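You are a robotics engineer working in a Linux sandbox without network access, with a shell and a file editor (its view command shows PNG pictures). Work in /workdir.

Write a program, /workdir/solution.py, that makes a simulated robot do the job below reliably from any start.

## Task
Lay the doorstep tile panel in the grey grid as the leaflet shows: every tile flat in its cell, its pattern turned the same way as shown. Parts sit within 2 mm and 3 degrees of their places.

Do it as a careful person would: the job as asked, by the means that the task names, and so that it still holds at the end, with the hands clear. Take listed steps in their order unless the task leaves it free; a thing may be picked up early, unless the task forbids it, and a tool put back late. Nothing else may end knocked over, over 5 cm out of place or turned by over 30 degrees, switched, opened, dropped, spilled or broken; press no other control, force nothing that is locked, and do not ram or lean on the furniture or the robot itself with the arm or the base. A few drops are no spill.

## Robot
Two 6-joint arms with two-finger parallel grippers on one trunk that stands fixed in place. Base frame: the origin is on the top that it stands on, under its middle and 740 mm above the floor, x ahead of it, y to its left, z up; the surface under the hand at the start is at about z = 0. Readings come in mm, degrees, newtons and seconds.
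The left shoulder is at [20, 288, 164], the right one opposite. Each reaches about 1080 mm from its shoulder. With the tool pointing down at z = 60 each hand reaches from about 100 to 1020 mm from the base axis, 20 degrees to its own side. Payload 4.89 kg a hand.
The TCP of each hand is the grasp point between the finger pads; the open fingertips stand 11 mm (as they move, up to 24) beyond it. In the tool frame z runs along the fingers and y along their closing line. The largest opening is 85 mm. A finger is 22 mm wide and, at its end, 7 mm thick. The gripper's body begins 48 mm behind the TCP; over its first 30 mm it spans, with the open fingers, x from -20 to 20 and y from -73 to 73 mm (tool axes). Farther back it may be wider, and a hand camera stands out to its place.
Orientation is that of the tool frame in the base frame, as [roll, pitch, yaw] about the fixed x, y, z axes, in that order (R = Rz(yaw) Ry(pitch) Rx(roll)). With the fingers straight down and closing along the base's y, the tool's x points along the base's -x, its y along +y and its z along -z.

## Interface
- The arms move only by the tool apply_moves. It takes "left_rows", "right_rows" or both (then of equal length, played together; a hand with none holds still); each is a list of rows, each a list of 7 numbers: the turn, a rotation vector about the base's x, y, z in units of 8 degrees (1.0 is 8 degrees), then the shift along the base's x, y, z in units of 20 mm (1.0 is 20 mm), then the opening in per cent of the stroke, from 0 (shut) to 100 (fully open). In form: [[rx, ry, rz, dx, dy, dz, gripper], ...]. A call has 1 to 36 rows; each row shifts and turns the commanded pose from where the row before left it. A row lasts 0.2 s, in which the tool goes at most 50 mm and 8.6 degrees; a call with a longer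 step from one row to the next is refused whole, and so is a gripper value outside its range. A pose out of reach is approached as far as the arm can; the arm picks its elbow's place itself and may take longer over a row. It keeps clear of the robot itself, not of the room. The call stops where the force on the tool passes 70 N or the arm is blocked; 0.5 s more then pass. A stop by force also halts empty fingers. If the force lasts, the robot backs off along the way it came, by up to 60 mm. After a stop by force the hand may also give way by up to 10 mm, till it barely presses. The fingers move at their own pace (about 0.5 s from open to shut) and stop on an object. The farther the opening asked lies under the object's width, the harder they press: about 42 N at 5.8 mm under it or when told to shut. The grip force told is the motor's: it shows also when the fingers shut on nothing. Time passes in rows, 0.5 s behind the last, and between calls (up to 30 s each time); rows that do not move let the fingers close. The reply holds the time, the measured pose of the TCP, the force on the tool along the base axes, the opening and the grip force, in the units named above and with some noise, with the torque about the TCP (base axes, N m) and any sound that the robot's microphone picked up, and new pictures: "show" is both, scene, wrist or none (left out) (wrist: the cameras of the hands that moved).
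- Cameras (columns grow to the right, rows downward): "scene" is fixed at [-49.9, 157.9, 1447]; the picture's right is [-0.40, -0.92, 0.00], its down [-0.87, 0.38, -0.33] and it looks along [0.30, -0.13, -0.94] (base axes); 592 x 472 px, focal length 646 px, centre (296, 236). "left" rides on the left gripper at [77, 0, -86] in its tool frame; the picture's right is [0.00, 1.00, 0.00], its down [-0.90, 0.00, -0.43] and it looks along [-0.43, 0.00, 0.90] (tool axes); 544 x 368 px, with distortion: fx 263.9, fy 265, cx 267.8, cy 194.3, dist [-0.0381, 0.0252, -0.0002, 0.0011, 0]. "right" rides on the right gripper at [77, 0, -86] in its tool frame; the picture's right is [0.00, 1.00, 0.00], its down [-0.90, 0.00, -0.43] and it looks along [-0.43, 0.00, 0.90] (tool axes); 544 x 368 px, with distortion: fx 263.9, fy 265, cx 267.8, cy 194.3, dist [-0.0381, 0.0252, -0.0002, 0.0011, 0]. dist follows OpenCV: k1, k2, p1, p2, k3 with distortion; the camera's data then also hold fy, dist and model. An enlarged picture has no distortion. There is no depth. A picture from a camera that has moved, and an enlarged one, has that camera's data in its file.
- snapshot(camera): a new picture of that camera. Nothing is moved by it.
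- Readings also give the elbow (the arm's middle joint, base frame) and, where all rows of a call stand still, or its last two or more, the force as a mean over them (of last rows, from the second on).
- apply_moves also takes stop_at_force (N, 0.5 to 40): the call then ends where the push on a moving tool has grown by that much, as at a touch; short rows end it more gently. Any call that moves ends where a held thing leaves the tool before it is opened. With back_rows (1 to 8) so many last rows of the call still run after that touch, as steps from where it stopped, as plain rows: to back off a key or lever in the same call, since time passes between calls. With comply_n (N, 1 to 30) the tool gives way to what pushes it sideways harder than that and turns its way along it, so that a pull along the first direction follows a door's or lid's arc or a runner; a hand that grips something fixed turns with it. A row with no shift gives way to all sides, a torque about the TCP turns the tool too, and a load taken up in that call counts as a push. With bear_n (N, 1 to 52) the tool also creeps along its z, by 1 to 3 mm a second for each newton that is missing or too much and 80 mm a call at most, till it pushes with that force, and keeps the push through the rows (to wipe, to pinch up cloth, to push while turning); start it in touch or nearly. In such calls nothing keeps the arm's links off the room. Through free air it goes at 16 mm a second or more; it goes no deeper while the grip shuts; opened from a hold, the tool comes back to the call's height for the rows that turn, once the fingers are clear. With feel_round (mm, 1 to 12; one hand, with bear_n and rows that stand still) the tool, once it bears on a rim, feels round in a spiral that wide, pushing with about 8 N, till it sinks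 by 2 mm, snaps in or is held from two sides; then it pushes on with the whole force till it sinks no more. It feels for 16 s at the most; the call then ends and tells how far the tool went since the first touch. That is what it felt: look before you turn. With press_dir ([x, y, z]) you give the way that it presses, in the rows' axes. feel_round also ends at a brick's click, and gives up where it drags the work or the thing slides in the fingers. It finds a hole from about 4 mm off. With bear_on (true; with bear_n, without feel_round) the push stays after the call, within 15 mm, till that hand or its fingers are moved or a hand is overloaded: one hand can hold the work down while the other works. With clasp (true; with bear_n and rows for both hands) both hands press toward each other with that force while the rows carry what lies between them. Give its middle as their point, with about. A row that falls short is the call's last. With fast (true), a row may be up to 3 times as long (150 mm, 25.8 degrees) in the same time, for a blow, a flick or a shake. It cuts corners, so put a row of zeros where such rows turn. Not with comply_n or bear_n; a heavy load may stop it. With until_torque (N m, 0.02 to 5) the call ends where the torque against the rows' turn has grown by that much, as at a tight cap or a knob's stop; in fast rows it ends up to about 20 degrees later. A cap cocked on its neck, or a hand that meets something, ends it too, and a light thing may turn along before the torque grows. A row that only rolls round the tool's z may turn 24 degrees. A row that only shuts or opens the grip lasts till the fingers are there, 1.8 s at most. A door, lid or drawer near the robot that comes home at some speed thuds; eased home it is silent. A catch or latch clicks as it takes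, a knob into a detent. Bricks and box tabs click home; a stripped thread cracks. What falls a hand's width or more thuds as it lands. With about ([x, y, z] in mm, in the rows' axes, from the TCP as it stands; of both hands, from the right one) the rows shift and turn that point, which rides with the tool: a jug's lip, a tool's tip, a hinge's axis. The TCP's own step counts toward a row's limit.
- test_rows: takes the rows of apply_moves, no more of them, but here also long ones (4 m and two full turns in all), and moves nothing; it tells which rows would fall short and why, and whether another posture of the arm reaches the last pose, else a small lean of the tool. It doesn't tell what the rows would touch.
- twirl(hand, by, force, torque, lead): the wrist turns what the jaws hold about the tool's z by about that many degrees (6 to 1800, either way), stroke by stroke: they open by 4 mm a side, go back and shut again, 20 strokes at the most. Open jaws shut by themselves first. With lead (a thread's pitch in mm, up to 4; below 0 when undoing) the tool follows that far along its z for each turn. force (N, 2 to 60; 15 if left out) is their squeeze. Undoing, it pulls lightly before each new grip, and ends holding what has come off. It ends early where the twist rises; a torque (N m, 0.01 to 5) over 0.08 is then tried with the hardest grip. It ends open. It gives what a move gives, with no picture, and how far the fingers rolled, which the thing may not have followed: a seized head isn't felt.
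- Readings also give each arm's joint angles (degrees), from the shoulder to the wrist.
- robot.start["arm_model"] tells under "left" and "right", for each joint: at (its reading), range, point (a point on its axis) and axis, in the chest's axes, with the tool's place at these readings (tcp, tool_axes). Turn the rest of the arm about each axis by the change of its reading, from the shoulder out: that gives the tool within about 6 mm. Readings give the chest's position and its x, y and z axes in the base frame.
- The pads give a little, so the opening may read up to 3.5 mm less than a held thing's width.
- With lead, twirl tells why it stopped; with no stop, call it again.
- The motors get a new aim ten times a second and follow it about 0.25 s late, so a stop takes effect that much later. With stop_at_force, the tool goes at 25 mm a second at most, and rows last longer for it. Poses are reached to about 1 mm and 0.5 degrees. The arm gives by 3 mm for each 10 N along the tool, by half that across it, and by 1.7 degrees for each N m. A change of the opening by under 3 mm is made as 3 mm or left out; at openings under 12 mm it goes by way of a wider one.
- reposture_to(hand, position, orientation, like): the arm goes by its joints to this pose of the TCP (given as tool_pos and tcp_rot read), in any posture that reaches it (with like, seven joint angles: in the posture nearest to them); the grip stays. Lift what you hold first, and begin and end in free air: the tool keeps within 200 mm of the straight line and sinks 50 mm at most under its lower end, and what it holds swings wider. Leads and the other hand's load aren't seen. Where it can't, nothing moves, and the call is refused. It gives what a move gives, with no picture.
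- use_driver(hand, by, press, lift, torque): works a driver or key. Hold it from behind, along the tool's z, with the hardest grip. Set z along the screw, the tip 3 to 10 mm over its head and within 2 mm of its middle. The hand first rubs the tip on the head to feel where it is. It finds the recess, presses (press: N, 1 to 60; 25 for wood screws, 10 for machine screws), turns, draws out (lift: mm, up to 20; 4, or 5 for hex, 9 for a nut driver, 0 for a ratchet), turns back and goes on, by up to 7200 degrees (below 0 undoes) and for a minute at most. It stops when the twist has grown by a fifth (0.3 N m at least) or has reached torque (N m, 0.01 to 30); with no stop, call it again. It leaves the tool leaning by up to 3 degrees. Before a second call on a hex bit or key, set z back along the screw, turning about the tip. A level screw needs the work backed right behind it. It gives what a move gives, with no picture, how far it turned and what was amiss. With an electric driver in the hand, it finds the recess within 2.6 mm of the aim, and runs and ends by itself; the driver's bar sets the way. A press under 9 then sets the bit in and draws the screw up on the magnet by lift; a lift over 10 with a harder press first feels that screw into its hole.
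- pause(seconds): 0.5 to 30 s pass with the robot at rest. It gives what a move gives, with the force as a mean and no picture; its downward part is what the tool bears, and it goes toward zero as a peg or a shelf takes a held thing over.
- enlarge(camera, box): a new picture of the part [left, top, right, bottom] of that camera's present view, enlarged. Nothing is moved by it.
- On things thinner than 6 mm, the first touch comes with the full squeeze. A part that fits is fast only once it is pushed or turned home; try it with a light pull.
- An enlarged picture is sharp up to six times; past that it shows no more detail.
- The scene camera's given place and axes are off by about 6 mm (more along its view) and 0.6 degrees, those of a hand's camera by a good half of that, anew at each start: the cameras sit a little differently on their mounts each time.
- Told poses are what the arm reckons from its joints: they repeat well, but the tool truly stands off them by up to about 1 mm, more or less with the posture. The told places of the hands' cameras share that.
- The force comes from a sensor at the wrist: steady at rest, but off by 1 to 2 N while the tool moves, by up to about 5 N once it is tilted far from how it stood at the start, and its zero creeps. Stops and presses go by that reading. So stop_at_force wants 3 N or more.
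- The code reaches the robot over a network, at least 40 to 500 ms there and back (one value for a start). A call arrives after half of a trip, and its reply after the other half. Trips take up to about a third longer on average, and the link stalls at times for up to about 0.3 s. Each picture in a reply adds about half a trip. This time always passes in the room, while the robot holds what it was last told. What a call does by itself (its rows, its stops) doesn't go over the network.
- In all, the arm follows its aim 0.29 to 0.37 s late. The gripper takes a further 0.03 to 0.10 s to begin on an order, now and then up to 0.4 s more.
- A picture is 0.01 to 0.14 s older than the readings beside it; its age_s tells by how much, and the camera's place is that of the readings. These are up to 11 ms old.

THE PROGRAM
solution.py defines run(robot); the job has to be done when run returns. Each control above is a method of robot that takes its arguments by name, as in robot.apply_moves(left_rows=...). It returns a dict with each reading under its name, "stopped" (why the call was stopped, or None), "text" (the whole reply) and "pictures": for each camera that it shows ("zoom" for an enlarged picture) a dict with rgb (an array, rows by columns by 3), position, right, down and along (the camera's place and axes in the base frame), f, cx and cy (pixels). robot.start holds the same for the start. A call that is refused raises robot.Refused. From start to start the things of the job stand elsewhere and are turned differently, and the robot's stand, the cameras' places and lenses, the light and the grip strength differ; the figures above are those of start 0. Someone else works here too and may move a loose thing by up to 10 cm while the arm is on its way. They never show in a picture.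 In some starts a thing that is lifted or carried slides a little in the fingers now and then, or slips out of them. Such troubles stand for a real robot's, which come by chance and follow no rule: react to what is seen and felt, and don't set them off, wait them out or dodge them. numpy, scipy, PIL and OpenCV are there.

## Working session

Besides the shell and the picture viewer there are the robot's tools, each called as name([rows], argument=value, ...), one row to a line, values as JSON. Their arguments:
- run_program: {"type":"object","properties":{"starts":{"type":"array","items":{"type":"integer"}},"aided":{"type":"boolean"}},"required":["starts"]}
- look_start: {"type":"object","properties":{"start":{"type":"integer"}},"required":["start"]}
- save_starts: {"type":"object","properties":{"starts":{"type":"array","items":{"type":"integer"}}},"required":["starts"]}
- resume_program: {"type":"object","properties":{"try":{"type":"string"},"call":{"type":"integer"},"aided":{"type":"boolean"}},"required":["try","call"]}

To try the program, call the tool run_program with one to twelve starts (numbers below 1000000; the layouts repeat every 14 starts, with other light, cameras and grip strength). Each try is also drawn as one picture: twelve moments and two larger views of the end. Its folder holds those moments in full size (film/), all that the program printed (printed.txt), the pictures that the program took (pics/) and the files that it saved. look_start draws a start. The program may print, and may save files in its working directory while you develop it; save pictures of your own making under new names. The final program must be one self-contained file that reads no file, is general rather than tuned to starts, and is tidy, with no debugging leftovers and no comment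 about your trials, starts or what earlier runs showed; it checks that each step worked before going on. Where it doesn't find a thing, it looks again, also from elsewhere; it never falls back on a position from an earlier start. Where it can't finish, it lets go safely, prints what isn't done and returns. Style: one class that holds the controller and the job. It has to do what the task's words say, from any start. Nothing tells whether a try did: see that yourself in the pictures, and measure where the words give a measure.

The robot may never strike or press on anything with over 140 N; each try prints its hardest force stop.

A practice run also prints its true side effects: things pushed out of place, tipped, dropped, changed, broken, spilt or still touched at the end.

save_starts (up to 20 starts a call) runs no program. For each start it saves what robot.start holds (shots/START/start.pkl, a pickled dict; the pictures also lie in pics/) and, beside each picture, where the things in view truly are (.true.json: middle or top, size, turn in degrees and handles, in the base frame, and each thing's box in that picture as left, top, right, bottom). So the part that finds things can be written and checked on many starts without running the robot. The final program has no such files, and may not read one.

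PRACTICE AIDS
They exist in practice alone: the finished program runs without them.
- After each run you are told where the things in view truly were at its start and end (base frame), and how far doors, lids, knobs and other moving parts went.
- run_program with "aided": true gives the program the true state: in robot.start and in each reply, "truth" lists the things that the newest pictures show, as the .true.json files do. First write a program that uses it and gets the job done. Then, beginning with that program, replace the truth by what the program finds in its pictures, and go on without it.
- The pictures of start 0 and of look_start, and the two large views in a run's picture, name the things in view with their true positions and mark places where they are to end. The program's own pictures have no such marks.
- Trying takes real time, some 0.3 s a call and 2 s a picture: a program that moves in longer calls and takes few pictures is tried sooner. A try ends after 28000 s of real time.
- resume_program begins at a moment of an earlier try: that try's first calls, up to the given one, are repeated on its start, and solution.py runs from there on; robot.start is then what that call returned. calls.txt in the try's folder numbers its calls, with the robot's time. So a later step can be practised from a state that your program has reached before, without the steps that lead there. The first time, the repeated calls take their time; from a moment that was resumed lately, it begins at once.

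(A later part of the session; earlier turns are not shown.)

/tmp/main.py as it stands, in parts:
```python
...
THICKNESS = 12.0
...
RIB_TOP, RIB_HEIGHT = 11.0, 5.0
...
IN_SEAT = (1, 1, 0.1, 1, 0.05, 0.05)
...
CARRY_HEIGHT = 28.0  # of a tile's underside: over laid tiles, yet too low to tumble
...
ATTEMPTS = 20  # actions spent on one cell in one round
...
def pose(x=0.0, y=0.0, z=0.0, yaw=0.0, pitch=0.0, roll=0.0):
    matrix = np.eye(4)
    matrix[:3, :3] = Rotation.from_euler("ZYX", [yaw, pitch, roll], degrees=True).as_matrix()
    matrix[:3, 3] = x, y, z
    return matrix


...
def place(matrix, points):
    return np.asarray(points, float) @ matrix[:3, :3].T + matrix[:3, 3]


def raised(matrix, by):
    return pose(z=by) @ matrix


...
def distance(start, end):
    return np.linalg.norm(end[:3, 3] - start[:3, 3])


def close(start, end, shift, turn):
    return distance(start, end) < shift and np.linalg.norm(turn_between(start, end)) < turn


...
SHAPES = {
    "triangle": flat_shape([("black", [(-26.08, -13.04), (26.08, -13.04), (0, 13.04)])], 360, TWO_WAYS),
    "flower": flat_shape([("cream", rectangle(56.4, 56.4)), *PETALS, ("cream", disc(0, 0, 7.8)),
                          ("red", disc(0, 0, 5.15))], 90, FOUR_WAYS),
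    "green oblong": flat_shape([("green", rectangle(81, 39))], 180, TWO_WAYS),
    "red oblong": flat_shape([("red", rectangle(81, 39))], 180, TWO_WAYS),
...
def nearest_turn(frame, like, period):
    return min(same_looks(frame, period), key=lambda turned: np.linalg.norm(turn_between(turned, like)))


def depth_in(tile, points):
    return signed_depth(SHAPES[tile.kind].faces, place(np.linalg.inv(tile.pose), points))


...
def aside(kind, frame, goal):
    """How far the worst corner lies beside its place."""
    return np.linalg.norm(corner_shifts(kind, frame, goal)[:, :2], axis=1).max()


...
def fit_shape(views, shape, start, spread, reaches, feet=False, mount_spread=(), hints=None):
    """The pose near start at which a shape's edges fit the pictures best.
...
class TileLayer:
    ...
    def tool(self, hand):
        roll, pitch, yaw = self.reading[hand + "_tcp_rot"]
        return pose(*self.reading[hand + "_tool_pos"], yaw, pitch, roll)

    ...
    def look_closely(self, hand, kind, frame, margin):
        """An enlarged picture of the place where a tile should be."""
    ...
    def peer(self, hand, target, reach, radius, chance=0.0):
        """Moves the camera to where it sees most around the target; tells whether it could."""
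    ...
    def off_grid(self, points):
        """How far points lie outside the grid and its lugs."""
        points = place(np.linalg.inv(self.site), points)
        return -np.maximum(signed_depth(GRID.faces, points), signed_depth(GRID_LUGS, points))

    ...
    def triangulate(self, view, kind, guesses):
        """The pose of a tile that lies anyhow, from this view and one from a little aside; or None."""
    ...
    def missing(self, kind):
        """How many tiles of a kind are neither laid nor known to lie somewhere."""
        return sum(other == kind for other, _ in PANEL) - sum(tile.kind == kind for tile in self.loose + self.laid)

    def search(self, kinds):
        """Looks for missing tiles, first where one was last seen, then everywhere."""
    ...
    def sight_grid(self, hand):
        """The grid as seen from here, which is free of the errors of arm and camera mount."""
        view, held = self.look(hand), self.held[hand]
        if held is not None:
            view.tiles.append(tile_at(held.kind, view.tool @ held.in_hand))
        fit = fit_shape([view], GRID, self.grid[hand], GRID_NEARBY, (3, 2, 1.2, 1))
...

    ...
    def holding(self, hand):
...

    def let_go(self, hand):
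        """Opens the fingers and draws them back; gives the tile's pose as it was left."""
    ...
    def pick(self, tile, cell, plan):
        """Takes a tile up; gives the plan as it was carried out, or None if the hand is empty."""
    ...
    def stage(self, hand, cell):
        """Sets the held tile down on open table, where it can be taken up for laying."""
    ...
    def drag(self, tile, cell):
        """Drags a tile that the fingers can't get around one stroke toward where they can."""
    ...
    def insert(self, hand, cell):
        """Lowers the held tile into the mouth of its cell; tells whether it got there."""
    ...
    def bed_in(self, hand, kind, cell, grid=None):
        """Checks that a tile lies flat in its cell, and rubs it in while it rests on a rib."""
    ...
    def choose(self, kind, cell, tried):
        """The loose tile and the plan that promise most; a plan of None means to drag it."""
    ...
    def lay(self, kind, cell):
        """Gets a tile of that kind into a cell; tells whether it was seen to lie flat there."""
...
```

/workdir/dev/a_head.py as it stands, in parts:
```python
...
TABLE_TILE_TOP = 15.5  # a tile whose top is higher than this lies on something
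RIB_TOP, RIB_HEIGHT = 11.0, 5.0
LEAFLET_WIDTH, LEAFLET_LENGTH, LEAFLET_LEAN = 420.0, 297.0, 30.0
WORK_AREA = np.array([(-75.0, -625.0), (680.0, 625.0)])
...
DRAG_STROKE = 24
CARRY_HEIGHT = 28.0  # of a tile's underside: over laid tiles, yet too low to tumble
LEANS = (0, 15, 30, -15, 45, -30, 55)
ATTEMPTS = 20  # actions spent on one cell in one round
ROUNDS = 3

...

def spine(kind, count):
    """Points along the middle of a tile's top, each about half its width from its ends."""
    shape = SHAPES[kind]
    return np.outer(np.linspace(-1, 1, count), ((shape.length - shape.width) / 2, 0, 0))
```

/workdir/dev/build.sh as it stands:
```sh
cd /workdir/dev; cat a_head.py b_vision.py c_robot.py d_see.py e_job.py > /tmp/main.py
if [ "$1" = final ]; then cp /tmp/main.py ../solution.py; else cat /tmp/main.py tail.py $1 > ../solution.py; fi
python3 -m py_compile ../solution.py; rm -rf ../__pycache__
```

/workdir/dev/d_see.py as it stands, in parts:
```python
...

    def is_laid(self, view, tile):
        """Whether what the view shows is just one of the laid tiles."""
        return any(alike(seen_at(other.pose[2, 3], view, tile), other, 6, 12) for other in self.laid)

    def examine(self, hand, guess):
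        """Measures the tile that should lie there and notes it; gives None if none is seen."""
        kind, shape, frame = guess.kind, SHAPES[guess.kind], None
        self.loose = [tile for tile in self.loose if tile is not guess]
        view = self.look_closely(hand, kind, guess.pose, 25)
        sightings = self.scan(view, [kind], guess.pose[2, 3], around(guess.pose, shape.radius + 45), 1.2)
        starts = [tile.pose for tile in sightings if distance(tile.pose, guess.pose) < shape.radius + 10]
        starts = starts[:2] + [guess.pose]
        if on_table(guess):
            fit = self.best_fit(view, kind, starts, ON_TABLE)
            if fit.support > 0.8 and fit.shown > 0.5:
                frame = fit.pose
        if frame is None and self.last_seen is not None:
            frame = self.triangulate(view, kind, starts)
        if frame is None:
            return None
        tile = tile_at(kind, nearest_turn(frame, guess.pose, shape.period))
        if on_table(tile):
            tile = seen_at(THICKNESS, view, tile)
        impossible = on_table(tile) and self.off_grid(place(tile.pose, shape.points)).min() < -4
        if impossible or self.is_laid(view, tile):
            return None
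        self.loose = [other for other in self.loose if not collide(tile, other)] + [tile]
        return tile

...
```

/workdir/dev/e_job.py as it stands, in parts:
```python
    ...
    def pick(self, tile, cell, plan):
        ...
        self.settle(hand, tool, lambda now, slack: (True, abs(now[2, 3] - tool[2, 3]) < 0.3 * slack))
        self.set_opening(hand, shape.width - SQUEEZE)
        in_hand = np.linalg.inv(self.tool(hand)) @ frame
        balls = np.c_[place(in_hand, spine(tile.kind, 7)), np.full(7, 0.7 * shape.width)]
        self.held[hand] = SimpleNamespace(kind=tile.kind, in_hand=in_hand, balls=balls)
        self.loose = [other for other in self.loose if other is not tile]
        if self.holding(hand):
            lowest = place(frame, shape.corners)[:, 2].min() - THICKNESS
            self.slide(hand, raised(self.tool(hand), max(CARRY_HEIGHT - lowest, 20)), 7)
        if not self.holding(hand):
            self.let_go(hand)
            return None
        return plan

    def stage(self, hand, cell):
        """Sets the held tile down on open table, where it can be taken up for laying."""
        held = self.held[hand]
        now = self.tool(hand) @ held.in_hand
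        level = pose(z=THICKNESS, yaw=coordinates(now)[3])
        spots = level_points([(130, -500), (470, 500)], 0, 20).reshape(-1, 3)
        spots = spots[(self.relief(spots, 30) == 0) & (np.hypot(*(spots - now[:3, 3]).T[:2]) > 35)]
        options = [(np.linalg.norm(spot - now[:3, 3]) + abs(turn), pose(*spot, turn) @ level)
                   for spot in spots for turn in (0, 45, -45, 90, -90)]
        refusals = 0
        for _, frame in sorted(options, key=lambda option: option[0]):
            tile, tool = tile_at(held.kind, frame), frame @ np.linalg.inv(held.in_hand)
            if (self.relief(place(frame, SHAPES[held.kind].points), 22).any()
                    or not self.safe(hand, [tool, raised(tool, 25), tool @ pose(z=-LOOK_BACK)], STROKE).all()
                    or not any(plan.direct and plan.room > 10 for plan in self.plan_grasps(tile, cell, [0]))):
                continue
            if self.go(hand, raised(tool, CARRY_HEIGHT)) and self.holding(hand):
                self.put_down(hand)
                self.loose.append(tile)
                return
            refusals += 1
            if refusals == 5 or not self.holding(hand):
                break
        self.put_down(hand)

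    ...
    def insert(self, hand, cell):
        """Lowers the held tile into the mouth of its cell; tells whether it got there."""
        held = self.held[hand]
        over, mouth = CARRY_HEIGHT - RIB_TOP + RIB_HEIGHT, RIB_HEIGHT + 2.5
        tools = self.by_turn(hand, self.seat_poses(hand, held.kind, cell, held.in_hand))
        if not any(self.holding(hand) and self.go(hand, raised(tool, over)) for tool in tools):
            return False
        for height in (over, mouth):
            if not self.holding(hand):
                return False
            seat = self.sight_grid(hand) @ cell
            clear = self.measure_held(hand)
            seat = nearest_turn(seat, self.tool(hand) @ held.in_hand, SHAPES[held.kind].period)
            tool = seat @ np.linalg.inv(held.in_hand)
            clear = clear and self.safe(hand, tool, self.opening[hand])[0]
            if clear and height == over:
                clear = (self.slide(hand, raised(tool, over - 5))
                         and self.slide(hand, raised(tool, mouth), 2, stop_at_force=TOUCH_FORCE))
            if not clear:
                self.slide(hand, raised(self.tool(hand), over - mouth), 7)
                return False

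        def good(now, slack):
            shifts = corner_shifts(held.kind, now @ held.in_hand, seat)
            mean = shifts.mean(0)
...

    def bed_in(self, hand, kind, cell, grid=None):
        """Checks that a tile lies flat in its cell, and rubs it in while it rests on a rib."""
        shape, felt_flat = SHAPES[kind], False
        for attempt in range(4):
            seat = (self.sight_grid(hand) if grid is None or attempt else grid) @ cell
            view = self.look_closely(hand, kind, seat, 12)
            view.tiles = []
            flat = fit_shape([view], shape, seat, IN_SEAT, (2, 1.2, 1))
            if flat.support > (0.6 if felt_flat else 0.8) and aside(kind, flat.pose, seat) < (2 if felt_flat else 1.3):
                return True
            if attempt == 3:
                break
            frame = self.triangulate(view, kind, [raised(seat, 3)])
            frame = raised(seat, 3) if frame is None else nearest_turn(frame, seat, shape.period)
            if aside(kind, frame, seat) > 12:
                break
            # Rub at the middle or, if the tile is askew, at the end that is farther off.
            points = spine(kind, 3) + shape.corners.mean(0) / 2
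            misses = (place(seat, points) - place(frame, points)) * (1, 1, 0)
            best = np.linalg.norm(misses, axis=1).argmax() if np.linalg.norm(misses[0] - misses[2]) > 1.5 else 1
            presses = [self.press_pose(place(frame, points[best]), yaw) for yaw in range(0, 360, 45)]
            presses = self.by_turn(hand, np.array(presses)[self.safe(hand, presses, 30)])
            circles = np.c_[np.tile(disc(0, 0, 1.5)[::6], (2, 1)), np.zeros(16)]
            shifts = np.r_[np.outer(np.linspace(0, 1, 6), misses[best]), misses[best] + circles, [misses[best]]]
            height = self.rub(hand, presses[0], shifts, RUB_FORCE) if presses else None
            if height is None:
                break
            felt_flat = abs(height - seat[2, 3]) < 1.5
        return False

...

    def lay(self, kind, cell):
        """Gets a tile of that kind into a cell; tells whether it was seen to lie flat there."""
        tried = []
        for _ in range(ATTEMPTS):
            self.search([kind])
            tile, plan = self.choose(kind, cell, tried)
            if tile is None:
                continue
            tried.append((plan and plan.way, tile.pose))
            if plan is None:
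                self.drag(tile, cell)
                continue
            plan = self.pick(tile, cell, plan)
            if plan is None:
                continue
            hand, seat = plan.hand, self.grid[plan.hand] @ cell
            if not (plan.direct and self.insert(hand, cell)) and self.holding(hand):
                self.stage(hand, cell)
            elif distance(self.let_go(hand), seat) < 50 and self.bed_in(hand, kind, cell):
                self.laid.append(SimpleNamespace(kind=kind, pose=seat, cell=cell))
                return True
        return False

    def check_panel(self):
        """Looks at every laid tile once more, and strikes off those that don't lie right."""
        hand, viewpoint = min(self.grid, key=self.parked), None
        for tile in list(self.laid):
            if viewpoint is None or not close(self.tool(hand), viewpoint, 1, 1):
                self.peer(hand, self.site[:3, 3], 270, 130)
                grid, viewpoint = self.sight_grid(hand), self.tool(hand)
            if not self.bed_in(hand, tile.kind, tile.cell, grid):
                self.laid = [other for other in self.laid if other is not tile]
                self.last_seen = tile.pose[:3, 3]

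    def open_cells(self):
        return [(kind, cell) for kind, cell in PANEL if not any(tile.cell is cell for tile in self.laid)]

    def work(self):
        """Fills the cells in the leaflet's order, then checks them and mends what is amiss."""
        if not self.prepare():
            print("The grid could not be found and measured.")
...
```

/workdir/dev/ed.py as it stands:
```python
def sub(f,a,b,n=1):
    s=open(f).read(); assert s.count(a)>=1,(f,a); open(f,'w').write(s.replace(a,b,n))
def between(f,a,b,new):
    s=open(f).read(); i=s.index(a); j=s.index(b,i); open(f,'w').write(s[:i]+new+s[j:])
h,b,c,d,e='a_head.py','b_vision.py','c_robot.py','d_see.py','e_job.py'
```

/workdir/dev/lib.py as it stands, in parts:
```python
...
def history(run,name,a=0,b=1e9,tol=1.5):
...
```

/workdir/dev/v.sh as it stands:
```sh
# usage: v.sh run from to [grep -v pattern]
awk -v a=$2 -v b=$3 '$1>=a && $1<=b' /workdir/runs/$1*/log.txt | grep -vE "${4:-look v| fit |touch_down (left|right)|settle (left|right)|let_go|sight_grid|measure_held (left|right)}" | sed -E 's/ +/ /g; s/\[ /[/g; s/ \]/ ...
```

```bash
cd /workdir/dev && python3 - <<'E'
exec(open('ed.py').read())
sub(h,"CARRY_HEIGHT = 28.0  # of a tile's underside: over laid tiles, yet too low to tumble\n","")
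sub(h,"ROUNDS = 3","ROUNDS = 6")
sub(h,'''def spine(kind''','''def carry_height(kind):
    """Of a carried tile's underside: clear of laid tiles, yet low, so that a fall does little."""
    return 21 + SHAPES[kind].length / 22


def spine(kind''')
sub(h,"RIB_TOP, RIB_HEIGHT = 11.0, 5.0","RIB_TOP, RIB_HEIGHT = 11.0, 5.0\nCELL_FLOOR = RIB_TOP - RIB_HEIGHT")
sub(e,"max(CARRY_HEIGHT - lowest, 20)","max(carry_height(tile.kind) - lowest, 15)")
sub(e,"raised(tool, CARRY_HEIGHT)","raised(tool, carry_height(held.kind))")
sub(e,"over, mouth = CARRY_HEIGHT - RIB_TOP + RIB_HEIGHT, RIB_HEIGHT + 2.5","over, mouth = carry_height(held.kind) - CELL_FLOOR, RIB_HEIGHT + 2.5")
sub(e,"raised(tool, over - 5)","raised(tool, THICKNESS + 4)")
between(d,'''        impossible = on_table''','''        self.loose = [other for other in self.loose if not collide''','''        if self.impossible(tile) or self.is_laid(view, tile):
            return None
''')
sub(d,'''    def is_laid(self''','''    def impossible(self, tile):
        """Whether a tile would sink into the table, the grid or a tile that is more surely there."""
        rim = SHAPES[tile.kind].points
        under = place(tile.pose, np.r_[rim, rim / 2] - (0, 0, THICKNESS))
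        floor = CELL_FLOOR * (self.off_grid(under) < -4)
        coloured = [other for other in self.loose if other.kind != "triangle"]
        for other in self.laid + coloured * (tile.kind == "triangle"):
            floor = np.maximum(floor, other.pose[2, 3] * (depth_in(other, under) > 3))
        return (floor - under[:, 2]).max() > 4.5

    def is_laid(self''')
between(e,'''    def bed_in''','''            # Rub at the middle''','''    def bed_in(self, hand, kind, cell, doubtful, grid=None):
        """Checks that a tile lies flat in its cell, and rubs it in while it rests on a rib.

        An empty cell has much the same outline, so a doubtful tile has to be felt as well.
        """
        shape, felt_flat = SHAPES[kind], False
        for attempt in range(4):
            seat = (self.sight_grid(hand) if grid is None or attempt else grid) @ cell
            view = self.look_closely(hand, kind, seat, 12)
            view.tiles = []
            fit = fit_shape([view], shape, seat, IN_SEAT, (2, 1.2, 1))
            support, leeway = (0.65, 2) if felt_flat else (0.8, 1.3)
            looks_flat = fit.support > support and aside(kind, fit.pose, seat) < leeway
            if looks_flat and (felt_flat or not doubtful):
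                return True
            if attempt == 3:
                break
            frame = seat if looks_flat else self.triangulate(view, kind, [raised(seat, 3)])
            frame = raised(seat, 1.5) if frame is None else nearest_turn(frame, seat, shape.period)
            if aside(kind, frame, seat) > 12:
                break
''')
between(e,'''    def lay(self''','''    def open_cells''','''    def lay(self, kind, cell):
        """Gets a tile of that kind into a cell; tells whether it was seen to lie flat there."""
        tried, refusals, searched_in_vain = [], 0, False
        for _ in range(ATTEMPTS):
            if not searched_in_vain:
                self.search([kind])
                searched_in_vain = self.missing(kind) > 0
            tile, plan = self.choose(kind, cell, tried)
            if tile is None or refusals == 2:
                break
            tried.append((plan and plan.way, tile.pose))
            if plan is None:
                self.drag(tile, cell)
                continue
            plan = self.pick(tile, cell, plan)
            if plan is None:
                continue
            hand, seat = plan.hand, self.grid[plan.hand] @ cell
            inserted = plan.direct and self.insert(hand, cell)
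            dropped = not self.holding(hand)
            if not (inserted or dropped):
                refusals += plan.direct
                self.stage(hand, cell)
            elif distance(self.let_go(hand), seat) < 30 and self.bed_in(hand, kind, cell, dropped):
                self.laid.append(SimpleNamespace(kind=kind, pose=seat, cell=cell))
                return True
        return False

    def check_panel(self):
        """Looks at every laid tile once more, and strikes off those that don't lie right."""
        hand, viewpoint = min(self.grid, key=self.parked), None
        for tile in self.laid[::-1]:
            if viewpoint is None or not close(self.tool(hand), viewpoint, 1, 1):
                self.peer(hand, self.site[:3, 3], 270, 130)
                grid, viewpoint = self.sight_grid(hand), self.tool(hand)
            if not self.bed_in(hand, tile.kind, tile.cell, tile.kind == "triangle", grid):
                self.laid = [other for other in self.laid if other is not tile]
                self.last_seen = tile.pose[:3, 3]

''')
E
grep -n "CARRY_HEIGHT" *.py | grep -v "^p[0-9]"; sh build.sh
```

```text
(no output)
```

run_program(starts=[29,30,32,34,35,37,38,40,41], aided=true)

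```text
start 29: the program ran to its end; ended at 935 s after 637 calls; force stops 0; side effects: none; picture: runs/015_start29/film.png
truly, at the start (base frame, mm): flower tile middle [420.0, -199.0, 6.0], turned 119.0 degrees; black triangle tile middle [388.0, 170.0, 6.0], turned 119.0 degrees; black triangle tile middle [157.0, -114.0, 6.0], turned -180.0 degrees; black triangle tile middle [496.0, -285.0, 6.0], turned -179.0 degrees; red oblong tile middle [219.0, 366.0, 6.0], turned 121.0 degrees; red oblong tile middle [365.0, -477.0, 6.0], turned 92.0 degrees; green oblong tile middle [291.0, 188.0, 6.0], turned 59.0 degrees; blue fan tile middle [469.0, 78.0, 6.0], turned -59.0 degrees; blue fan tile middle [482.0, 249.0, 6.0], turned 131.0 degrees; blue fan tile middle [146.0, -321.0, 6.0], turned 154.0 degrees; blue fan tile middle [484.0, -17.0, 6.0], turned 11.0 degrees; sawtooth border tile middle [292.0, -355.0, 6.0], turned -89.0 degrees; leaflet middle [628.0, -69.0, 133.0], turned -90.0 degrees
truly, at the end (base frame, mm): flower tile middle [320.0, -10.0, 12.0], turned 135.0 degrees; black triangle tile middle [343.0, 13.0, 12.0], turned 0.0 degrees; black triangle tile middle [343.0, -33.0, 12.0], turned -90.0 degrees; black triangle tile middle [297.0, -33.0, 12.0], turned 180.0 degrees; black triangle tile middle [297.0, 12.0, 12.0], turned 90.0 degrees; red oblong tile middle [383.0, -11.0, 12.0], turned 90.0 degrees; green oblong tile middle [320.0, -73.0, 12.0], turned 180.0 degrees; red oblong tile middle [257.0, -10.0, 12.0], turned 90.0 degrees; green oblong tile middle [320.0, 52.0, 12.0], turned 0.0 degrees; blue fan tile middle [257.0, 53.0, 12.0], turned 90.0 degrees; blue fan tile middle [257.0, -73.0, 12.0], turned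 180.0 degrees; sawtooth border tile middle [320.0, 87.0, 12.0], turned 90.0 degrees; sawtooth border tile middle [320.0, -108.0, 12.0], turned -90.0 degrees

start 30: the program ran to its end; ended at 6128 s after 2569 calls; force stops 0; side effects: none; picture: runs/015_start30/film.png
truly, at the start (base frame, mm): flower tile middle [201.0, -390.0, 6.0], turned -58.0 degrees; black triangle tile middle [153.0, -41.0, 6.0], turned -76.0 degrees; black triangle tile middle [167.0, 57.0, 6.0], turned -127.0 degrees; black triangle tile middle [422.0, -274.0, 6.0], turned 174.0 degrees; black triangle tile middle [236.0, -293.0, 6.0], turned -94.0 degrees; red oblong tile middle [326.0, 78.0, 6.0], turned 14.0 degrees; green oblong tile middle [93.0, -142.0, 6.0], turned 26.0 degrees; red oblong tile middle [510.0, -446.0, 6.0], turned -171.0 degrees; green oblong tile middle [255.0, 354.0, 6.0], turned -158.0 degrees; blue fan tile middle [467.0, -87.0, 6.0], turned 64.0 degrees; blue fan tile middle [581.0, 185.0, 6.0], turned 165.0 degrees; blue fan tile middle [480.0, -165.0, 6.0], turned 52.0 degrees; sawtooth border tile middle [330.0, -500.0, 6.0], turned 84.0 degrees; sawtooth border tile middle [243.0, 186.0, 6.0], turned -121.0 degrees; leaflet middle [636.0, -84.0, 133.0], turned -90.0 degrees
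truly, at the end (base frame, mm): flower tile middle [258.0, -303.0, 6.0], turned -81.0 degrees; black triangle tile middle [297.0, -88.0, 12.0], turned 90.0 degrees; black triangle tile middle [297.0, -133.0, 12.0], turned 180.0 degrees; black triangle tile middle [343.0, -133.0, 12.0], turned -90.0 degrees; black triangle tile middle [343.0, -88.0, 12.0], turned 0.0 degrees; red oblong tile middle [326.0, 78.0, 6.0], turned 14.0 degrees; green oblong tile middle [93.0, -142.0, 6.0], turned 26.0 degrees; red oblong tile middle [510.0, -446.0, 6.0], turned -171.0 degrees; green oblong tile middle [255.0, 354.0, 6.0], turned -158.0 degrees; blue fan tile middle [467.0, -87.0, 6.0], turned 64.0 degrees; blue fan tile middle [581.0, 185.0, 6.0], turned 165.0 degrees; blue fan tile middle [31.0, -231.0, 6.0], turned -58.0 degrees; blue fan tile middle [480.0, -165.0, 6.0], turned 52.0 degrees; sawtooth border tile middle [330.0, -500.0, 6.0], turned 84.0 degrees
Not laid: flower, green oblong, green oblong, red oblong, red oblong, sawtooth, sawtooth, fan, fan, fan, fan

start 32: the program ran to its end; ended at 5995 s after 2501 calls; force stops 0; side effects: none; picture: runs/015_start32/film.png
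truly, at the start (base frame, mm): flower tile middle [267.0, -330.0, 6.0], turned -89.0 degrees; black triangle tile middle [249.0, 52.0, 6.0], turned 63.0 degrees; black triangle tile middle [109.0, 61.0, 6.0], turned -9.0 degrees; black triangle tile middle [320.0, -505.0, 6.0], turned 50.0 degrees; black triangle tile middle [463.0, -191.0, 6.0], turned -57.0 degrees; red oblong tile middle [453.0, 116.0, 6.0], turned 103.0 degrees; green oblong tile middle [163.0, -53.0, 6.0], turned 121.0 degrees; red oblong tile middle [139.0, -199.0, 6.0], turned -82.0 degrees; green oblong tile middle [295.0, 137.0, 6.0], turned -12.0 degrees; blue fan tile middle [225.0, 336.0, 6.0], turned 124.0 degrees; blue fan tile middle [373.0, 244.0, 6.0], turned -21.0 degrees; blue fan tile middle [473.0, -504.0, 6.0], turned -36.0 degrees; blue fan tile middle [470.0, 11.0, 6.0], turned -32.0 degrees; sawtooth border tile middle [234.0, -568.0, 6.0], turned -86.0 degrees; sawtooth border tile middle [172.0, 224.0, 6.0], turned -111.0 degrees; leaflet middle [626.0, -42.0, 133.0], turned -95.0 degrees
truly, at the end (base frame, mm): flower tile middle [298.0, -394.0, 6.0], turned -88.0 degrees; black triangle tile middle [297.0, -133.0, 12.0], turned 180.0 degrees; black triangle tile middle [297.0, -88.0, 12.0], turned 90.0 degrees; black triangle tile middle [343.0, -88.0, 12.0], turned 0.0 degrees; black triangle tile middle [343.0, -133.0, 12.0], turned -90.0 degrees; red oblong tile middle [453.0, 116.0, 6.0], turned 103.0 degrees; green oblong tile middle [163.0, -53.0, 6.0], turned 121.0 degrees; red oblong tile middle [139.0, -199.0, 6.0], turned -82.0 degrees; green oblong tile middle [295.0, 137.0, 6.0], turned -12.0 degrees; blue fan tile middle [225.0, 336.0, 6.0], turned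 124.0 degrees; blue fan tile middle [373.0, 244.0, 6.0], turned -21.0 degrees; blue fan tile middle [473.0, -504.0, 6.0], turned -36.0 degrees; blue fan tile middle [470.0, 11.0, 6.0], turned -32.0 degrees; sawtooth border tile middle [234.0, -568.0, 6.0], turned -86.0 degrees; sawtooth border tile middle [172.0, 224.0, 6.0], turned -111.0 degrees
Not laid: triangle, flower, green oblong, green oblong, red oblong, red oblong, sawtooth, sawtooth, fan, fan, fan, fan

start 34: the program ran to its end; ended at 5412 s after 2532 calls; force stops 0; side effects: none; picture: runs/015_start34/film.png
truly, at the start (base frame, mm): flower tile middle [232.0, -285.0, 6.0], turned 13.0 degrees; black triangle tile middle [503.0, -10.0, 6.0], turned 129.0 degrees; black triangle tile middle [355.0, 56.0, 6.0], turned -68.0 degrees; black triangle tile middle [159.0, -219.0, 6.0], turned 10.0 degrees; black triangle tile middle [407.0, -384.0, 6.0], turned -47.0 degrees; red oblong tile middle [346.0, 323.0, 6.0], turned -111.0 degrees; green oblong tile middle [314.0, -474.0, 6.0], turned -12.0 degrees; red oblong tile middle [512.0, -405.0, 6.0], turned -136.0 degrees; green oblong tile middle [114.0, -108.0, 6.0], turned -158.0 degrees; blue fan tile middle [128.0, 229.0, 6.0], turned 96.0 degrees; blue fan tile middle [484.0, 155.0, 6.0], turned 93.0 degrees; blue fan tile middle [475.0, -151.0, 6.0], turned 122.0 degrees; sawtooth border tile middle [174.0, -531.0, 6.0], turned 17.0 degrees; sawtooth border tile middle [356.0, 179.0, 6.0], turned 167.0 degrees; leaflet middle [648.0, -116.0, 133.0], turned -88.0 degrees
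truly, at the end (base frame, mm): flower tile middle [176.0, -278.0, 6.0], turned 19.0 degrees; black triangle tile middle [343.0, -88.0, 12.0], turned 0.0 degrees; black triangle tile middle [297.0, -133.0, 12.0], turned -180.0 degrees; black triangle tile middle [297.0, -88.0, 12.0], turned 90.0 degrees; black triangle tile middle [342.0, -133.0, 12.0], turned -90.0 degrees; red oblong tile middle [346.0, 323.0, 6.0], turned -111.0 degrees; green oblong tile middle [314.0, -474.0, 6.0], turned -12.0 degrees; red oblong tile middle [512.0, -405.0, 6.0], turned -136.0 degrees; green oblong tile middle [114.0, -108.0, 6.0], turned -158.0 degrees; blue fan tile middle [128.0, 229.0, 6.0], turned 96.0 degrees; blue fan tile middle [484.0, 155.0, 6.0], turned 93.0 degrees; blue fan tile middle [475.0, -151.0, 6.0], turned 122.0 degrees; sawtooth border tile middle [356.0, 179.0, 6.0], turned 167.0 degrees
Not laid: flower, green oblong, green oblong, red oblong, red oblong, sawtooth, sawtooth, fan, fan, fan, fan

start 35: the program ran to its end; ended at 1176 s after 716 calls; force stops 0; side effects: none; picture: runs/015_start35/film.png
truly, at the start (base frame, mm): flower tile middle [307.0, -96.0, 6.0], turned 35.0 degrees; black triangle tile middle [155.0, 251.0, 6.0], turned 138.0 degrees; black triangle tile middle [132.0, 517.0, 6.0], turned -175.0 degrees; black triangle tile middle [420.0, -321.0, 6.0], turned -60.0 degrees; black triangle tile middle [140.0, 71.0, 6.0], turned -87.0 degrees; red oblong tile middle [465.0, 190.0, 6.0], turned 79.0 degrees; green oblong tile middle [540.0, -170.0, 6.0], turned -2.0 degrees; red oblong tile middle [127.0, -26.0, 6.0], turned 28.0 degrees; green oblong tile middle [288.0, 301.0, 6.0], turned 66.0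 degrees; blue fan tile middle [489.0, 102.0, 6.0], turned 172.0 degrees; blue fan tile middle [246.0, 390.0, 6.0], turned -63.0 degrees; blue fan tile middle [475.0, 14.0, 6.0], turned 41.0 degrees; blue fan tile middle [502.0, 339.0, 6.0], turned -94.0 degrees; sawtooth border tile middle [232.0, -303.0, 6.0], turned -175.0 degrees; sawtooth border tile middle [408.0, 324.0, 6.0], turned 147.0 degrees; leaflet middle [636.0, 87.0, 133.0], turned -89.0 degrees
truly, at the end (base frame, mm): flower tile middle [320.0, 90.0, 12.0], turned 45.0 degrees; black triangle tile middle [343.0, 112.0, 12.0], turned 0.0 degrees; black triangle tile middle [297.0, 112.0, 12.0], turned 90.0 degrees; black triangle tile middle [342.0, 67.0, 12.0], turned -90.0 degrees; black triangle tile middle [297.0, 67.0, 12.0], turned 180.0 degrees; red oblong tile middle [257.0, 90.0, 12.0], turned 90.0 degrees; green oblong tile middle [320.0, 27.0, 12.0], turned 0.0 degrees; red oblong tile middle [383.0, 89.0, 12.0], turned 90.0 degrees; green oblong tile middle [320.0, 153.0, 12.0], turned 0.0 degrees; blue fan tile middle [257.0, 27.0, 12.0], turned 180.0 degrees; blue fan tile middle [383.0, 150.0, 15.0], turned 0.0 degrees; blue fan tile middle [257.0, 153.0, 12.0], turned 90.0 degrees; blue fan tile middle [383.0, 27.0, 12.0], turned -90.0 degrees; sawtooth border tile middle [320.0, 188.0, 12.0], turned 90.0 degrees; sawtooth border tile middle [320.0, -8.0, 12.0], turned -90.0 degrees

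start 37: the program ran to its end; ended at 1885 s after 1258 calls; force stops 0; side effects: none; picture: runs/015_start37/film.png
truly, at the start (base frame, mm): flower tile middle [414.0, -208.0, 6.0], turned -43.0 degrees; black triangle tile middle [206.0, 225.0, 6.0], turned -165.0 degrees; black triangle tile middle [117.0, 51.0, 6.0], turned 125.0 degrees; black triangle tile middle [139.0, -87.0, 6.0], turned 73.0 degrees; red oblong tile middle [65.0, 294.0, 6.0], turned -60.0 degrees; green oblong tile middle [-6.0, -245.0, 6.0], turned -86.0 degrees; green oblong tile middle [348.0, 338.0, 6.0], turned 180.0 degrees; blue fan tile middle [396.0, 200.0, 6.0], turned -118.0 degrees; blue fan tile middle [552.0, 292.0, 6.0], turned 12.0 degrees; blue fan tile middle [426.0, 19.0, 6.0], turned -80.0 degrees; sawtooth border tile middle [383.0, -383.0, 6.0], turned -13.0 degrees; sawtooth border tile middle [315.0, 487.0, 6.0], turned 13.0 degrees; leaflet middle [588.0, 13.0, 133.0], turned -91.0 degrees
truly, at the end (base frame, mm): flower tile middle [270.0, 40.0, 12.0], turned -46.0 degrees; black triangle tile middle [247.0, 62.0, 12.0], turned 90.0 degrees; black triangle tile middle [293.0, 17.0, 12.0], turned -90.0 degrees; black triangle tile middle [247.0, 17.0, 12.0], turned -180.0 degrees; black triangle tile middle [293.0, 62.0, 12.0], turned 0.0 degrees; red oblong tile middle [333.0, 40.0, 12.0], turned -90.0 degrees; green oblong tile middle [270.0, 103.0, 12.0], turned 0.0 degrees; red oblong tile middle [207.0, 40.0, 12.0], turned -90.0 degrees; green oblong tile middle [270.0, -23.0, 12.0], turned 180.0 degrees; blue fan tile middle [207.0, 103.0, 12.0], turned 90.0 degrees; blue fan tile middle [333.0, -23.0, 12.0], turned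 -90.0 degrees; blue fan tile middle [333.0, 103.0, 12.0], turned 0.0 degrees; blue fan tile middle [207.0, -23.0, 12.0], turned -180.0 degrees; sawtooth border tile middle [270.0, -58.0, 12.0], turned -90.0 degrees; sawtooth border tile middle [270.0, 138.0, 12.0], turned 90.0 degrees
Not laid: triangle, triangle

start 38: the program ran to its end; ended at 5204 s after 2517 calls; force stops 0; side effects: none; picture: runs/015_start38/film.png
truly, at the start (base frame, mm): flower tile middle [84.0, -182.0, 6.0], turned -128.0 degrees; black triangle tile middle [230.0, -179.0, 6.0], turned 10.0 degrees; black triangle tile middle [244.0, 201.0, 6.0], turned 56.0 degrees; black triangle tile middle [320.0, -404.0, 6.0], turned -9.0 degrees; black triangle tile middle [368.0, -205.0, 6.0], turned -23.0 degrees; red oblong tile middle [220.0, 401.0, 6.0], turned -19.0 degrees; green oblong tile middle [105.0, -76.0, 6.0], turned -47.0 degrees; red oblong tile middle [425.0, -288.0, 6.0], turned -53.0 degrees; green oblong tile middle [428.0, 209.0, 6.0], turned -141.0 degrees; blue fan tile middle [477.0, -17.0, 6.0], turned -138.0 degrees; blue fan tile middle [451.0, 325.0, 6.0], turned 3.0 degrees; blue fan tile middle [542.0, -253.0, 6.0], turned -16.0 degrees; blue fan tile middle [328.0, 326.0, 6.0], turned -108.0 degrees; sawtooth border tile middle [409.0, -470.0, 6.0], turned 82.0 degrees; sawtooth border tile middle [191.0, 320.0, 6.0], turned 102.0 degrees; leaflet middle [640.0, 36.0, 133.0], turned -92.0 degrees
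truly, at the end (base frame, mm): black triangle tile middle [298.0, -33.0, 12.0], turned -180.0 degrees; black triangle tile middle [298.0, 12.0, 12.0], turned 90.0 degrees; black triangle tile middle [343.0, 12.0, 12.0], turned 0.0 degrees; black triangle tile middle [343.0, -33.0, 12.0], turned -90.0 degrees; red oblong tile middle [220.0, 401.0, 6.0], turned -19.0 degrees; green oblong tile middle [428.0, 209.0, 6.0], turned -141.0 degrees; blue fan tile middle [477.0, -17.0, 6.0], turned -138.0 degrees; blue fan tile middle [451.0, 325.0, 6.0], turned 3.0 degrees; blue fan tile middle [542.0, -253.0, 6.0], turned -16.0 degrees; blue fan tile middle [328.0, 326.0, 6.0], turned -108.0 degrees; sawtooth border tile middle [409.0, -470.0, 6.0], turned 82.0 degrees; sawtooth border tile middle [191.0, 320.0, 6.0], turned 102.0 degrees
Not laid: flower, green oblong, green oblong, red oblong, red oblong, sawtooth, sawtooth, fan, fan, fan, fan

start 40: the program ran to its end; ended at 1059 s after 659 calls; force stops 0; side effects: none; picture: runs/015_start40/film.png
truly, at the start (base frame, mm): flower tile middle [438.0, 45.0, 6.0], turned -93.0 degrees; black triangle tile middle [258.0, 286.0, 6.0], turned 57.0 degrees; black triangle tile middle [251.0, 209.0, 6.0], turned 57.0 degrees; black triangle tile middle [128.0, -52.0, 6.0], turned 137.0 degrees; black triangle tile middle [424.0, -194.0, 6.0], turned -177.0 degrees; red oblong tile middle [-13.0, 147.0, 6.0], turned 134.0 degrees; green oblong tile middle [432.0, -283.0, 6.0], turned -102.0 degrees; green oblong tile middle [110.0, 138.0, 6.0], turned -92.0 degrees; blue fan tile middle [423.0, 157.0, 6.0], turned -50.0 degrees; blue fan tile middle [386.0, 392.0, 6.0], turned -31.0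 degrees; blue fan tile middle [408.0, -124.0, 6.0], turned -40.0 degrees; blue fan tile middle [98.0, 47.0, 6.0], turned 147.0 degrees; sawtooth border tile middle [270.0, -238.0, 6.0], turned -36.0 degrees; sawtooth border tile middle [267.0, 412.0, 6.0], turned -140.0 degrees; leaflet middle [593.0, 51.0, 133.0], turned -87.0 degrees
truly, at the end (base frame, mm): flower tile middle [270.0, 40.0, 12.0], turned -135.0 degrees; black triangle tile middle [247.0, 62.0, 12.0], turned 90.0 degrees; black triangle tile middle [292.0, 17.0, 12.0], turned -90.0 degrees; black triangle tile middle [293.0, 62.0, 12.0], turned 0.0 degrees; black triangle tile middle [247.0, 17.0, 12.0], turned 180.0 degrees; red oblong tile middle [207.0, 40.0, 12.0], turned 89.0 degrees; green oblong tile middle [270.0, 103.0, 12.0], turned 180.0 degrees; red oblong tile middle [333.0, 40.0, 12.0], turned -90.0 degrees; green oblong tile middle [270.0, -23.0, 12.0], turned 180.0 degrees; blue fan tile middle [207.0, 103.0, 12.0], turned 90.0 degrees; blue fan tile middle [333.0, -23.0, 12.0], turned -90.0 degrees; blue fan tile middle [207.0, -23.0, 12.0], turned 180.0 degrees; blue fan tile middle [333.0, 103.0, 12.0], turned 0.0 degrees; sawtooth border tile middle [270.0, -58.0, 12.0], turned -90.0 degrees; sawtooth border tile middle [270.0, 138.0, 12.0], turned 90.0 degrees

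start 41: the program ran to its end; ended at 1006 s after 669 calls; force stops 0; side effects: none; picture: runs/015_start41/film.png
truly, at the start (base frame, mm): flower tile middle [479.0, -54.0, 6.0], turned 160.0 degrees; black triangle tile middle [45.0, 144.0, 6.0], turned -160.0 degrees; black triangle tile middle [114.0, 12.0, 6.0], turned -30.0 degrees; red oblong tile middle [291.0, 312.0, 6.0], turned -6.0 degrees; green oblong tile middle [577.0, -269.0, 6.0], turned 80.0 degrees; red oblong tile middle [318.0, -285.0, 6.0], turned -179.0 degrees; green oblong tile middle [128.0, 100.0, 6.0], turned -134.0 degrees; blue fan tile middle [253.0, 563.0, 6.0], turned -74.0 degrees; blue fan tile middle [546.0, 395.0, 6.0], turned -115.0 degrees; blue fan tile middle [338.0, 488.0, 6.0], turned -148.0 degrees; sawtooth border tile middle [198.0, -356.0, 6.0], turned 160.0 degrees; sawtooth border tile middle [256.0, 410.0, 6.0], turned -107.0 degrees; leaflet middle [634.0, 55.0, 133.0], turned -90.0 degrees
truly, at the end (base frame, mm): flower tile middle [320.0, 90.0, 12.0], turned 135.0 degrees; black triangle tile middle [342.0, 67.0, 12.0], turned -90.0 degrees; black triangle tile middle [343.0, 112.0, 12.0], turned 0.0 degrees; black triangle tile middle [297.0, 67.0, 12.0], turned 180.0 degrees; black triangle tile middle [297.0, 113.0, 12.0], turned 90.0 degrees; red oblong tile middle [383.0, 90.0, 12.0], turned -90.0 degrees; green oblong tile middle [320.0, 153.0, 12.0], turned 1.0 degrees; red oblong tile middle [257.0, 90.0, 12.0], turned -90.0 degrees; green oblong tile middle [320.0, 27.0, 12.0], turned 180.0 degrees; blue fan tile middle [383.0, 153.0, 12.0], turned 0.0 degrees; blue fan tile middle [384.0, 27.0, 12.0], turned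 -90.0 degrees; blue fan tile middle [257.0, 153.0, 12.0], turned 90.0 degrees; blue fan tile middle [257.0, 27.0, 12.0], turned 180.0 degrees; sawtooth border tile middle [320.0, 188.0, 12.0], turned 90.0 degrees; sawtooth border tile middle [320.0, -8.0, 12.0], turned -90.0 degrees
```

```bash
cd /workdir/dev; python3 s.py 015_start29 015_start35 015_start37 015_start40 015_start41 | cut -c1-700;  python3 s.py 015_start30 015_start32 015_start34 015_start38 | cut -c1-200; python3 - <<'E'
exec(open('/workdir/dev/lib.py').read())
history('015_start35','fan',400)
E
n=$(grep " lay fan" ../runs/015_start35/log.txt | head -1 | awk '{print $1}'); W=150 sh v.sh 015_start35 $n 999 "look v|touch_down (left|right)|settle (l|r)|sight_grid|measure_held (l|r)| let_go (l|r)|examine|put_down|fit grid" | grep -E "fan|bed_in|rub|STOP|insert|settle|check" | head -70
```

```text
015_start29 fan@408:p0p check@521 r r r r r r r r r
015_start35 tri@130:pr tri@206:gTrgrgrgrpsp check@621 r r r r r r r
015_start37 tri@119:pspr tri@171:psp0psp!Ivp0vvvp0vp0vvp0vvp0vp0vp0pspr tri@442:pspr red@604:grpsp saw@687:pr fan@772:psp!Ivp fan@832:grpsp check@884 r r r B r tri@947:vg20 FAIL check@956 r r r r r tri@1027:g20 FAIL check@1027 r r r B r r tri@1098:vg20 FAIL check@1109 r r r tri@1155:g20 FAIL check@1155 r r r tri@1201:g20 FAIL check@1201 r r r r
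015_start40 red@315:grgrpsp fan@450:pr fan@515:pr check@594 r r r r
015_start41 tri@195:grpsp saw@388:p0vp0psp check@601 r r r r
015_start30 tri@106:p0vp tri@214:grp flo@252:psvpsvpsvpsvpsvgrpsvpsvpsvpsvpsvgrpsvpsvpsvpsvpsvgrpsvps FAIL check@566 r r r r flo@621:vvpsvpsvpsvpsvpsvpsvpsvpsvpsvpsvgrpsvpsvpsvpsvpsvpsvpsvvpsv4 FAIL c
015_start32 flo@208:psvpsvpsvpsvpsvpsvpsvpsvpsvpsvpsvpsvpsvgrpsvpsvpsvpsvpsvps FAIL check@537 r r r r flo@589:vpsvpsvpsvpsvpsvpsvpsvpsvpsvpsvpsvpsvpsvpsvpsvgrpsvpsvpsvTps FAIL check@915 r r r r flo@96
015_start34 tri@95:p0vp flo@227:psvpsvpsvpsvpsvpsvpsvpsvpsvpsvpsvpsvpsvgrpsvpsvpsvpsvpsvgr FAIL check@549 r r r r flo@604:psvpsvpsvpsvpsvpsvpsvpsvpsvpsvpsvpsvpsvgrpsvpsvgrpsvpsvps FAIL check@927 r r r
015_start38 flo@196:psvpsvpsvpsvpsvpsvpsvpsvpsvpsvpsvpsvpsvpsvpsvpsvpsvpsvgrps FAIL check@547 r r r r flo@599:vpsvpsvpsvpsvpsvpsvpsvpsvpsvpsvpsvpsvpsvpsvpsvgrpsvpsvpsvps FAIL check@928 r r r r flo@980
@514 v145 [258, 154, 28] 89; @518 v147 [257, 152, 21] 91; @526 v149 [257, 153, 12] 90; @539 v152 [257, 28, 28] 179; @543 v154 [255, 27, 19] -180; @555 v156 [257, 27, 12] 180; @568 v159 [383, 27, 29] -90; @572 v161 [383, 27, 20] -90; @579 v163 [383, 27, 12] -90; @600 v166 [330, 380, 6] -63; @608 v167 [384, 152, 29] -1; @612 v169 [384, 153, 21] 0; @620 v171 [384, 151, 15] 0; 
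 502 834 = bed_in True [320.1 188.4 106.7 -0.4 -0.6 -0.3] 
 502 834 lay fan [63 63 7 0 0 0.]
 502 834 pick {fan [474.8 12.9 12 40.6 0 0.]} [63 63 7 0 0 0.] {hand=right way=[right, 0, 0] tool=[474.8 12.9 20.1 40.6 0 0.] room=10.1 direct=True ef
 506 838.1 fit fan #318 sup 1 shown 1 [475 12.8 12.4 40.4 -0 0.] d [-0.8 -0.2 0.4 0.4 -0 0.]
 509 844.9 = settle None [474.9 13.3 31 40.5 0 0.3] 
 511 848.8 insert right [63 63 7 0 0 0.]
 515 852.1 fit fan #320 sup 1 shown 0.7 [258.5 152.8 35 88.3 -0.1 -0] d [-1 -0.5 0.1 -0.9 -0.1 0]
 519 857 fit fan #322 sup 1 shown 0.7 [257.5 151.1 27.6 90 0.6 0.6] d [0 0.4 0.1 0.2 -0.1 0]
 522 864.3 = settle None [256.6 153.3 44.2 90.8 0.5 0.7] 
 523 867.4 = insert True [256.7 153.7 41.1 90.8 0.5 0.7] 
 525 871.4 bed_in right fan [63 63 7 0 0 0.] False
 527 871.4 fit fan #324 sup 1 shown 1 [258.1 151.7 19.3 89.4 -0.4 0.3] d [0.3 -0.3 0 -0.3 -0 -0.]
 527 871.4 = bed_in True [257.1 153.8 106 90.9 0.3 0.6] 
 527 871.4 lay fan [-63 63 7 90 0 0.]
 527 871.4 pick {fan [490.3 101.7 12 172.1 0 0.]} [-63 63 7 90 0 0.] {hand=right way=[right, 270, 0] tool=[490.3 101.7 20.1 82.1 0 0.] room=9.8 direct
 531 875.4 fit fan #325 sup 0.9 shown 1 [490.1 101.4 12.6 171.7 -0 -0] d [0.7 -0.1 0.6 1.7 -0 -0]
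 534 882.4 = settle None [490.7 101.9 30.9 82 -0.2 0.2] 
 536 886.2 insert right [-63 63 7 90 0 0.]
 540 889.6 fit fan #327 sup 1 shown 0.7 [258.5 27.3 34.5 178.2 0.1 -0.1] d [-1.8 0 0.1 -0.8 -0 -0]
 544 894.3 fit fan #329 sup 1 shown 0.7 [256.3 26.4 24.8 179.2 -0.2 -0] d [0.3 -0.1 0.1 -0.2 0 -0]
 551 910.1 = settle None [256.5 26.8 44.2 90.6 -0.2 0.3] 
 552 913.2 = insert True [256.5 26.7 40.8 90.6 -0.2 0.2] 
 554 917.3 bed_in right fan [-63 63 7 90 0 0.] False
 556 917.3 fit fan #331 sup 1 shown 1 [257.5 25.8 19.1 179 0.1 0.1] d [-1 0.3 0 -0.2 -0 -0]
 556 917.3 = bed_in True [256.4 26.7 106.2 90.6 -0.2 0.2] 
 556 917.3 lay fan [-63 -63 7 180 0 0.]
 556 917.3 pick {fan [504.4 338.4 12 -93.6 0 0.]} [-63 -63 7 180 0 0.] {hand=right way=[right, 180, 0] tool=[504.4 338.4 20.1 86.3 0 0.] room=10.1 dir
 560 921.8 fit fan #332 sup 1 shown 1 [502.9 338.3 12.5 -93.9 0 0] d [-0.4 0.3 0.5 -3.9 0 0]
 563 928.9 = settle None [502.9 339.1 30.9 86.3 0.1 0.3] 
 565 932.7 insert right [-63 -63 7 180 0 0.]
 569 936.7 fit fan #334 sup 1 shown 0.7 [384.2 26.3 35.6 -90.7 0 0.3] d [0 0.5 0 0.1 0 -0]
 573 941.4 fit fan #336 sup 1 shown 0.7 [383.8 26.2 26.2 -90.7 0.4 -0.3] d [0.1 -0 0.1 0 0.1 -0]
 575 946.6 = settle None [383.2 27 43.7 89.3 0.6 -0.2] 
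 576 949.6 = insert True [383.2 26.8 40.9 89.3 0.6 -0.2] 
 578 953.6 bed_in right fan [-63 -63 7 180 0 0.] False
 580 953.6 fit fan #338 sup 1 shown 1 [384 26.6 18.3 -90.2 0 -0] d [-0 0.4 0.2 0.2 0 0]
 580 953.6 = bed_in True [382.7 27.2 105.6 89.3 0.6 -0.2] 
 580 953.6 lay fan [63 -63 7 -90 0 0.]
 580 953.6 pick {fan [247.6 391.1 12 -62.8 0 0.]} [63 -63 7 -90 0 0.] {hand=left way=[left, 90, 30] tool=[249.7 392.2 22.9 27.1 30 0.] room=7.4 direct
 586 963.1 fit fan #339 sup 1 shown 1 [245.9 389.7 12.7 -63 0 -0] d [0.7 -0.2 0.7 1.9 0 -0]
 589 970 = settle None [247.5 390.8 26.2 26.9 30.1 0.] 
 596 983.7 pick {fan [330 380 12 -63 0 0.]} [63 -63 7 -90 0 0.] {hand=left way=[left, 90, 0] tool=[330 380 20.1 26.9 0 0.] room=10.1 direct=True effor
 600 986.1 fit fan #340 sup 1 shown 1 [330 379 12.7 -62.9 0 0] d [0 -0.6 0.7 2.1 0 0]
 603 992.8 = settle None [330.5 379.1 31 26.9 0.1 -0.2] 
 605 996.7 insert left [63 -63 7 -90 0 0.]
 609 999.9 fit fan #342 sup 1 shown 0.7 [385 152.1 35.4 -1 -0 0.3] d [1.2 -0.9 0.1 -0.5 -0 0.1]
 613 1004.6 fit fan #344 sup 1 shown 0.7 [384.9 152.6 27.4 -0.4 -0 0.4] d [-0.1 0.1 0.1 0 -0 0.1]
 616 1011.9 = settle None [383.9 151.3 43.1 89.9 -0.1 -0.2] 
 617 1014.1 = insert True [384 151.3 42 89.9 -0.1 -0.2] 
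 619 1018.1 bed_in left fan [63 -63 7 -90 0 0.] False
 621 1018.1 fit fan #346 sup 0.8 shown 1 [384 152.9 18.8 -0.6 0 0.1] d [0 0.1 -0 -0.2 -0 -0]
 621 1018.1 = bed_in True [383.3 151.6 106.7 89.9 -0.1 -0.2] 
 621 1018.1 check_panel
 624 1021.4 bed_in left fan [63 -63 7 -90 0 0.] False [321 89.3 12.2 89.5 -0.3 -0]
 625 1021.4 fit fan #348 sup 0.9 shown 0.3 [385.4 152.7 19.6 -0 -0 0.3] d [0.9 0.9 0 0.4 -0 -0.]
 625 1021.4 fit fan #349 sup 0.9 shown 0.3 [385.5 152.8 20.6 -0.7 -1.6 4.5] d [1 1 -1.9 -0.3 -1.6 4.2]
 625 1021.4 rub left [384.4 151.8 45.2 90 0 0.] [0 0 -0.] 6
 632 1040.3 = rub 21.9 [384.3 151.5 108.9 90.1 0.2 0.1] 
 634 1040.3 fit fan #351 sup 0.8 shown 1 [383.9 152.2 19 -0.7 0 0.1] d [-0.2 -0.5 -0 -0.4 -0 -0]
 634 1040.3 = bed_in True [384.3 151.5 108.9 90.1 0.2 0.1] 
 637 1043.5 bed_in left fan [-63 -63 7 180 0 0.] False [320.8 89.6 12.2 89.6 -0.2 -0.1]
 638 1043.5 fit fan #353 sup 1 shown 1 [383.8 26.6 19.2 -90.1 0.1 0.1] d [-0.4 0.4 0.1 0.2 0 0.]
 638 1043.5 = bed_in True [320.4 94.7 183.5 90.1 4.7 -0.] 
 638 1043.5 bed_in left fan [-63 63 7 90 0 0.] False [320.8 89.6 12.2 89.6 -0.2 -0.1]
 639 1043.5 fit fan #354 sup 1 shown 1 [257.6 27 18.8 179.2 0.1 -0.2] d [-0.2 -0 -0 -0.3 0 -0]
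 639 1043.5 = bed_in True [320.4 94.7 183.5 90.1 4.7 -0.] 
 639 1043.5 bed_in left fan [63 63 7 0 0 0.] False [320.8 89.6 12.2 89.6 -0.2 -0.1]
 640 1043.5 fit fan #355 sup 1 shown 0.5 [258.6 152.6 19.3 89.5 -0.2 -0.1] d [-0.3 -0.4 0 -0 -0 0]
 640 1043.5 = bed_in True [320.4 94.7 183.5 90.1 4.7 -0.] 
 640 1043.5 bed_in left sawtooth [98 -0 7 -90 0 0.] False [320.8 89.6 12.2 89.6 -0.2 -0.1]
```

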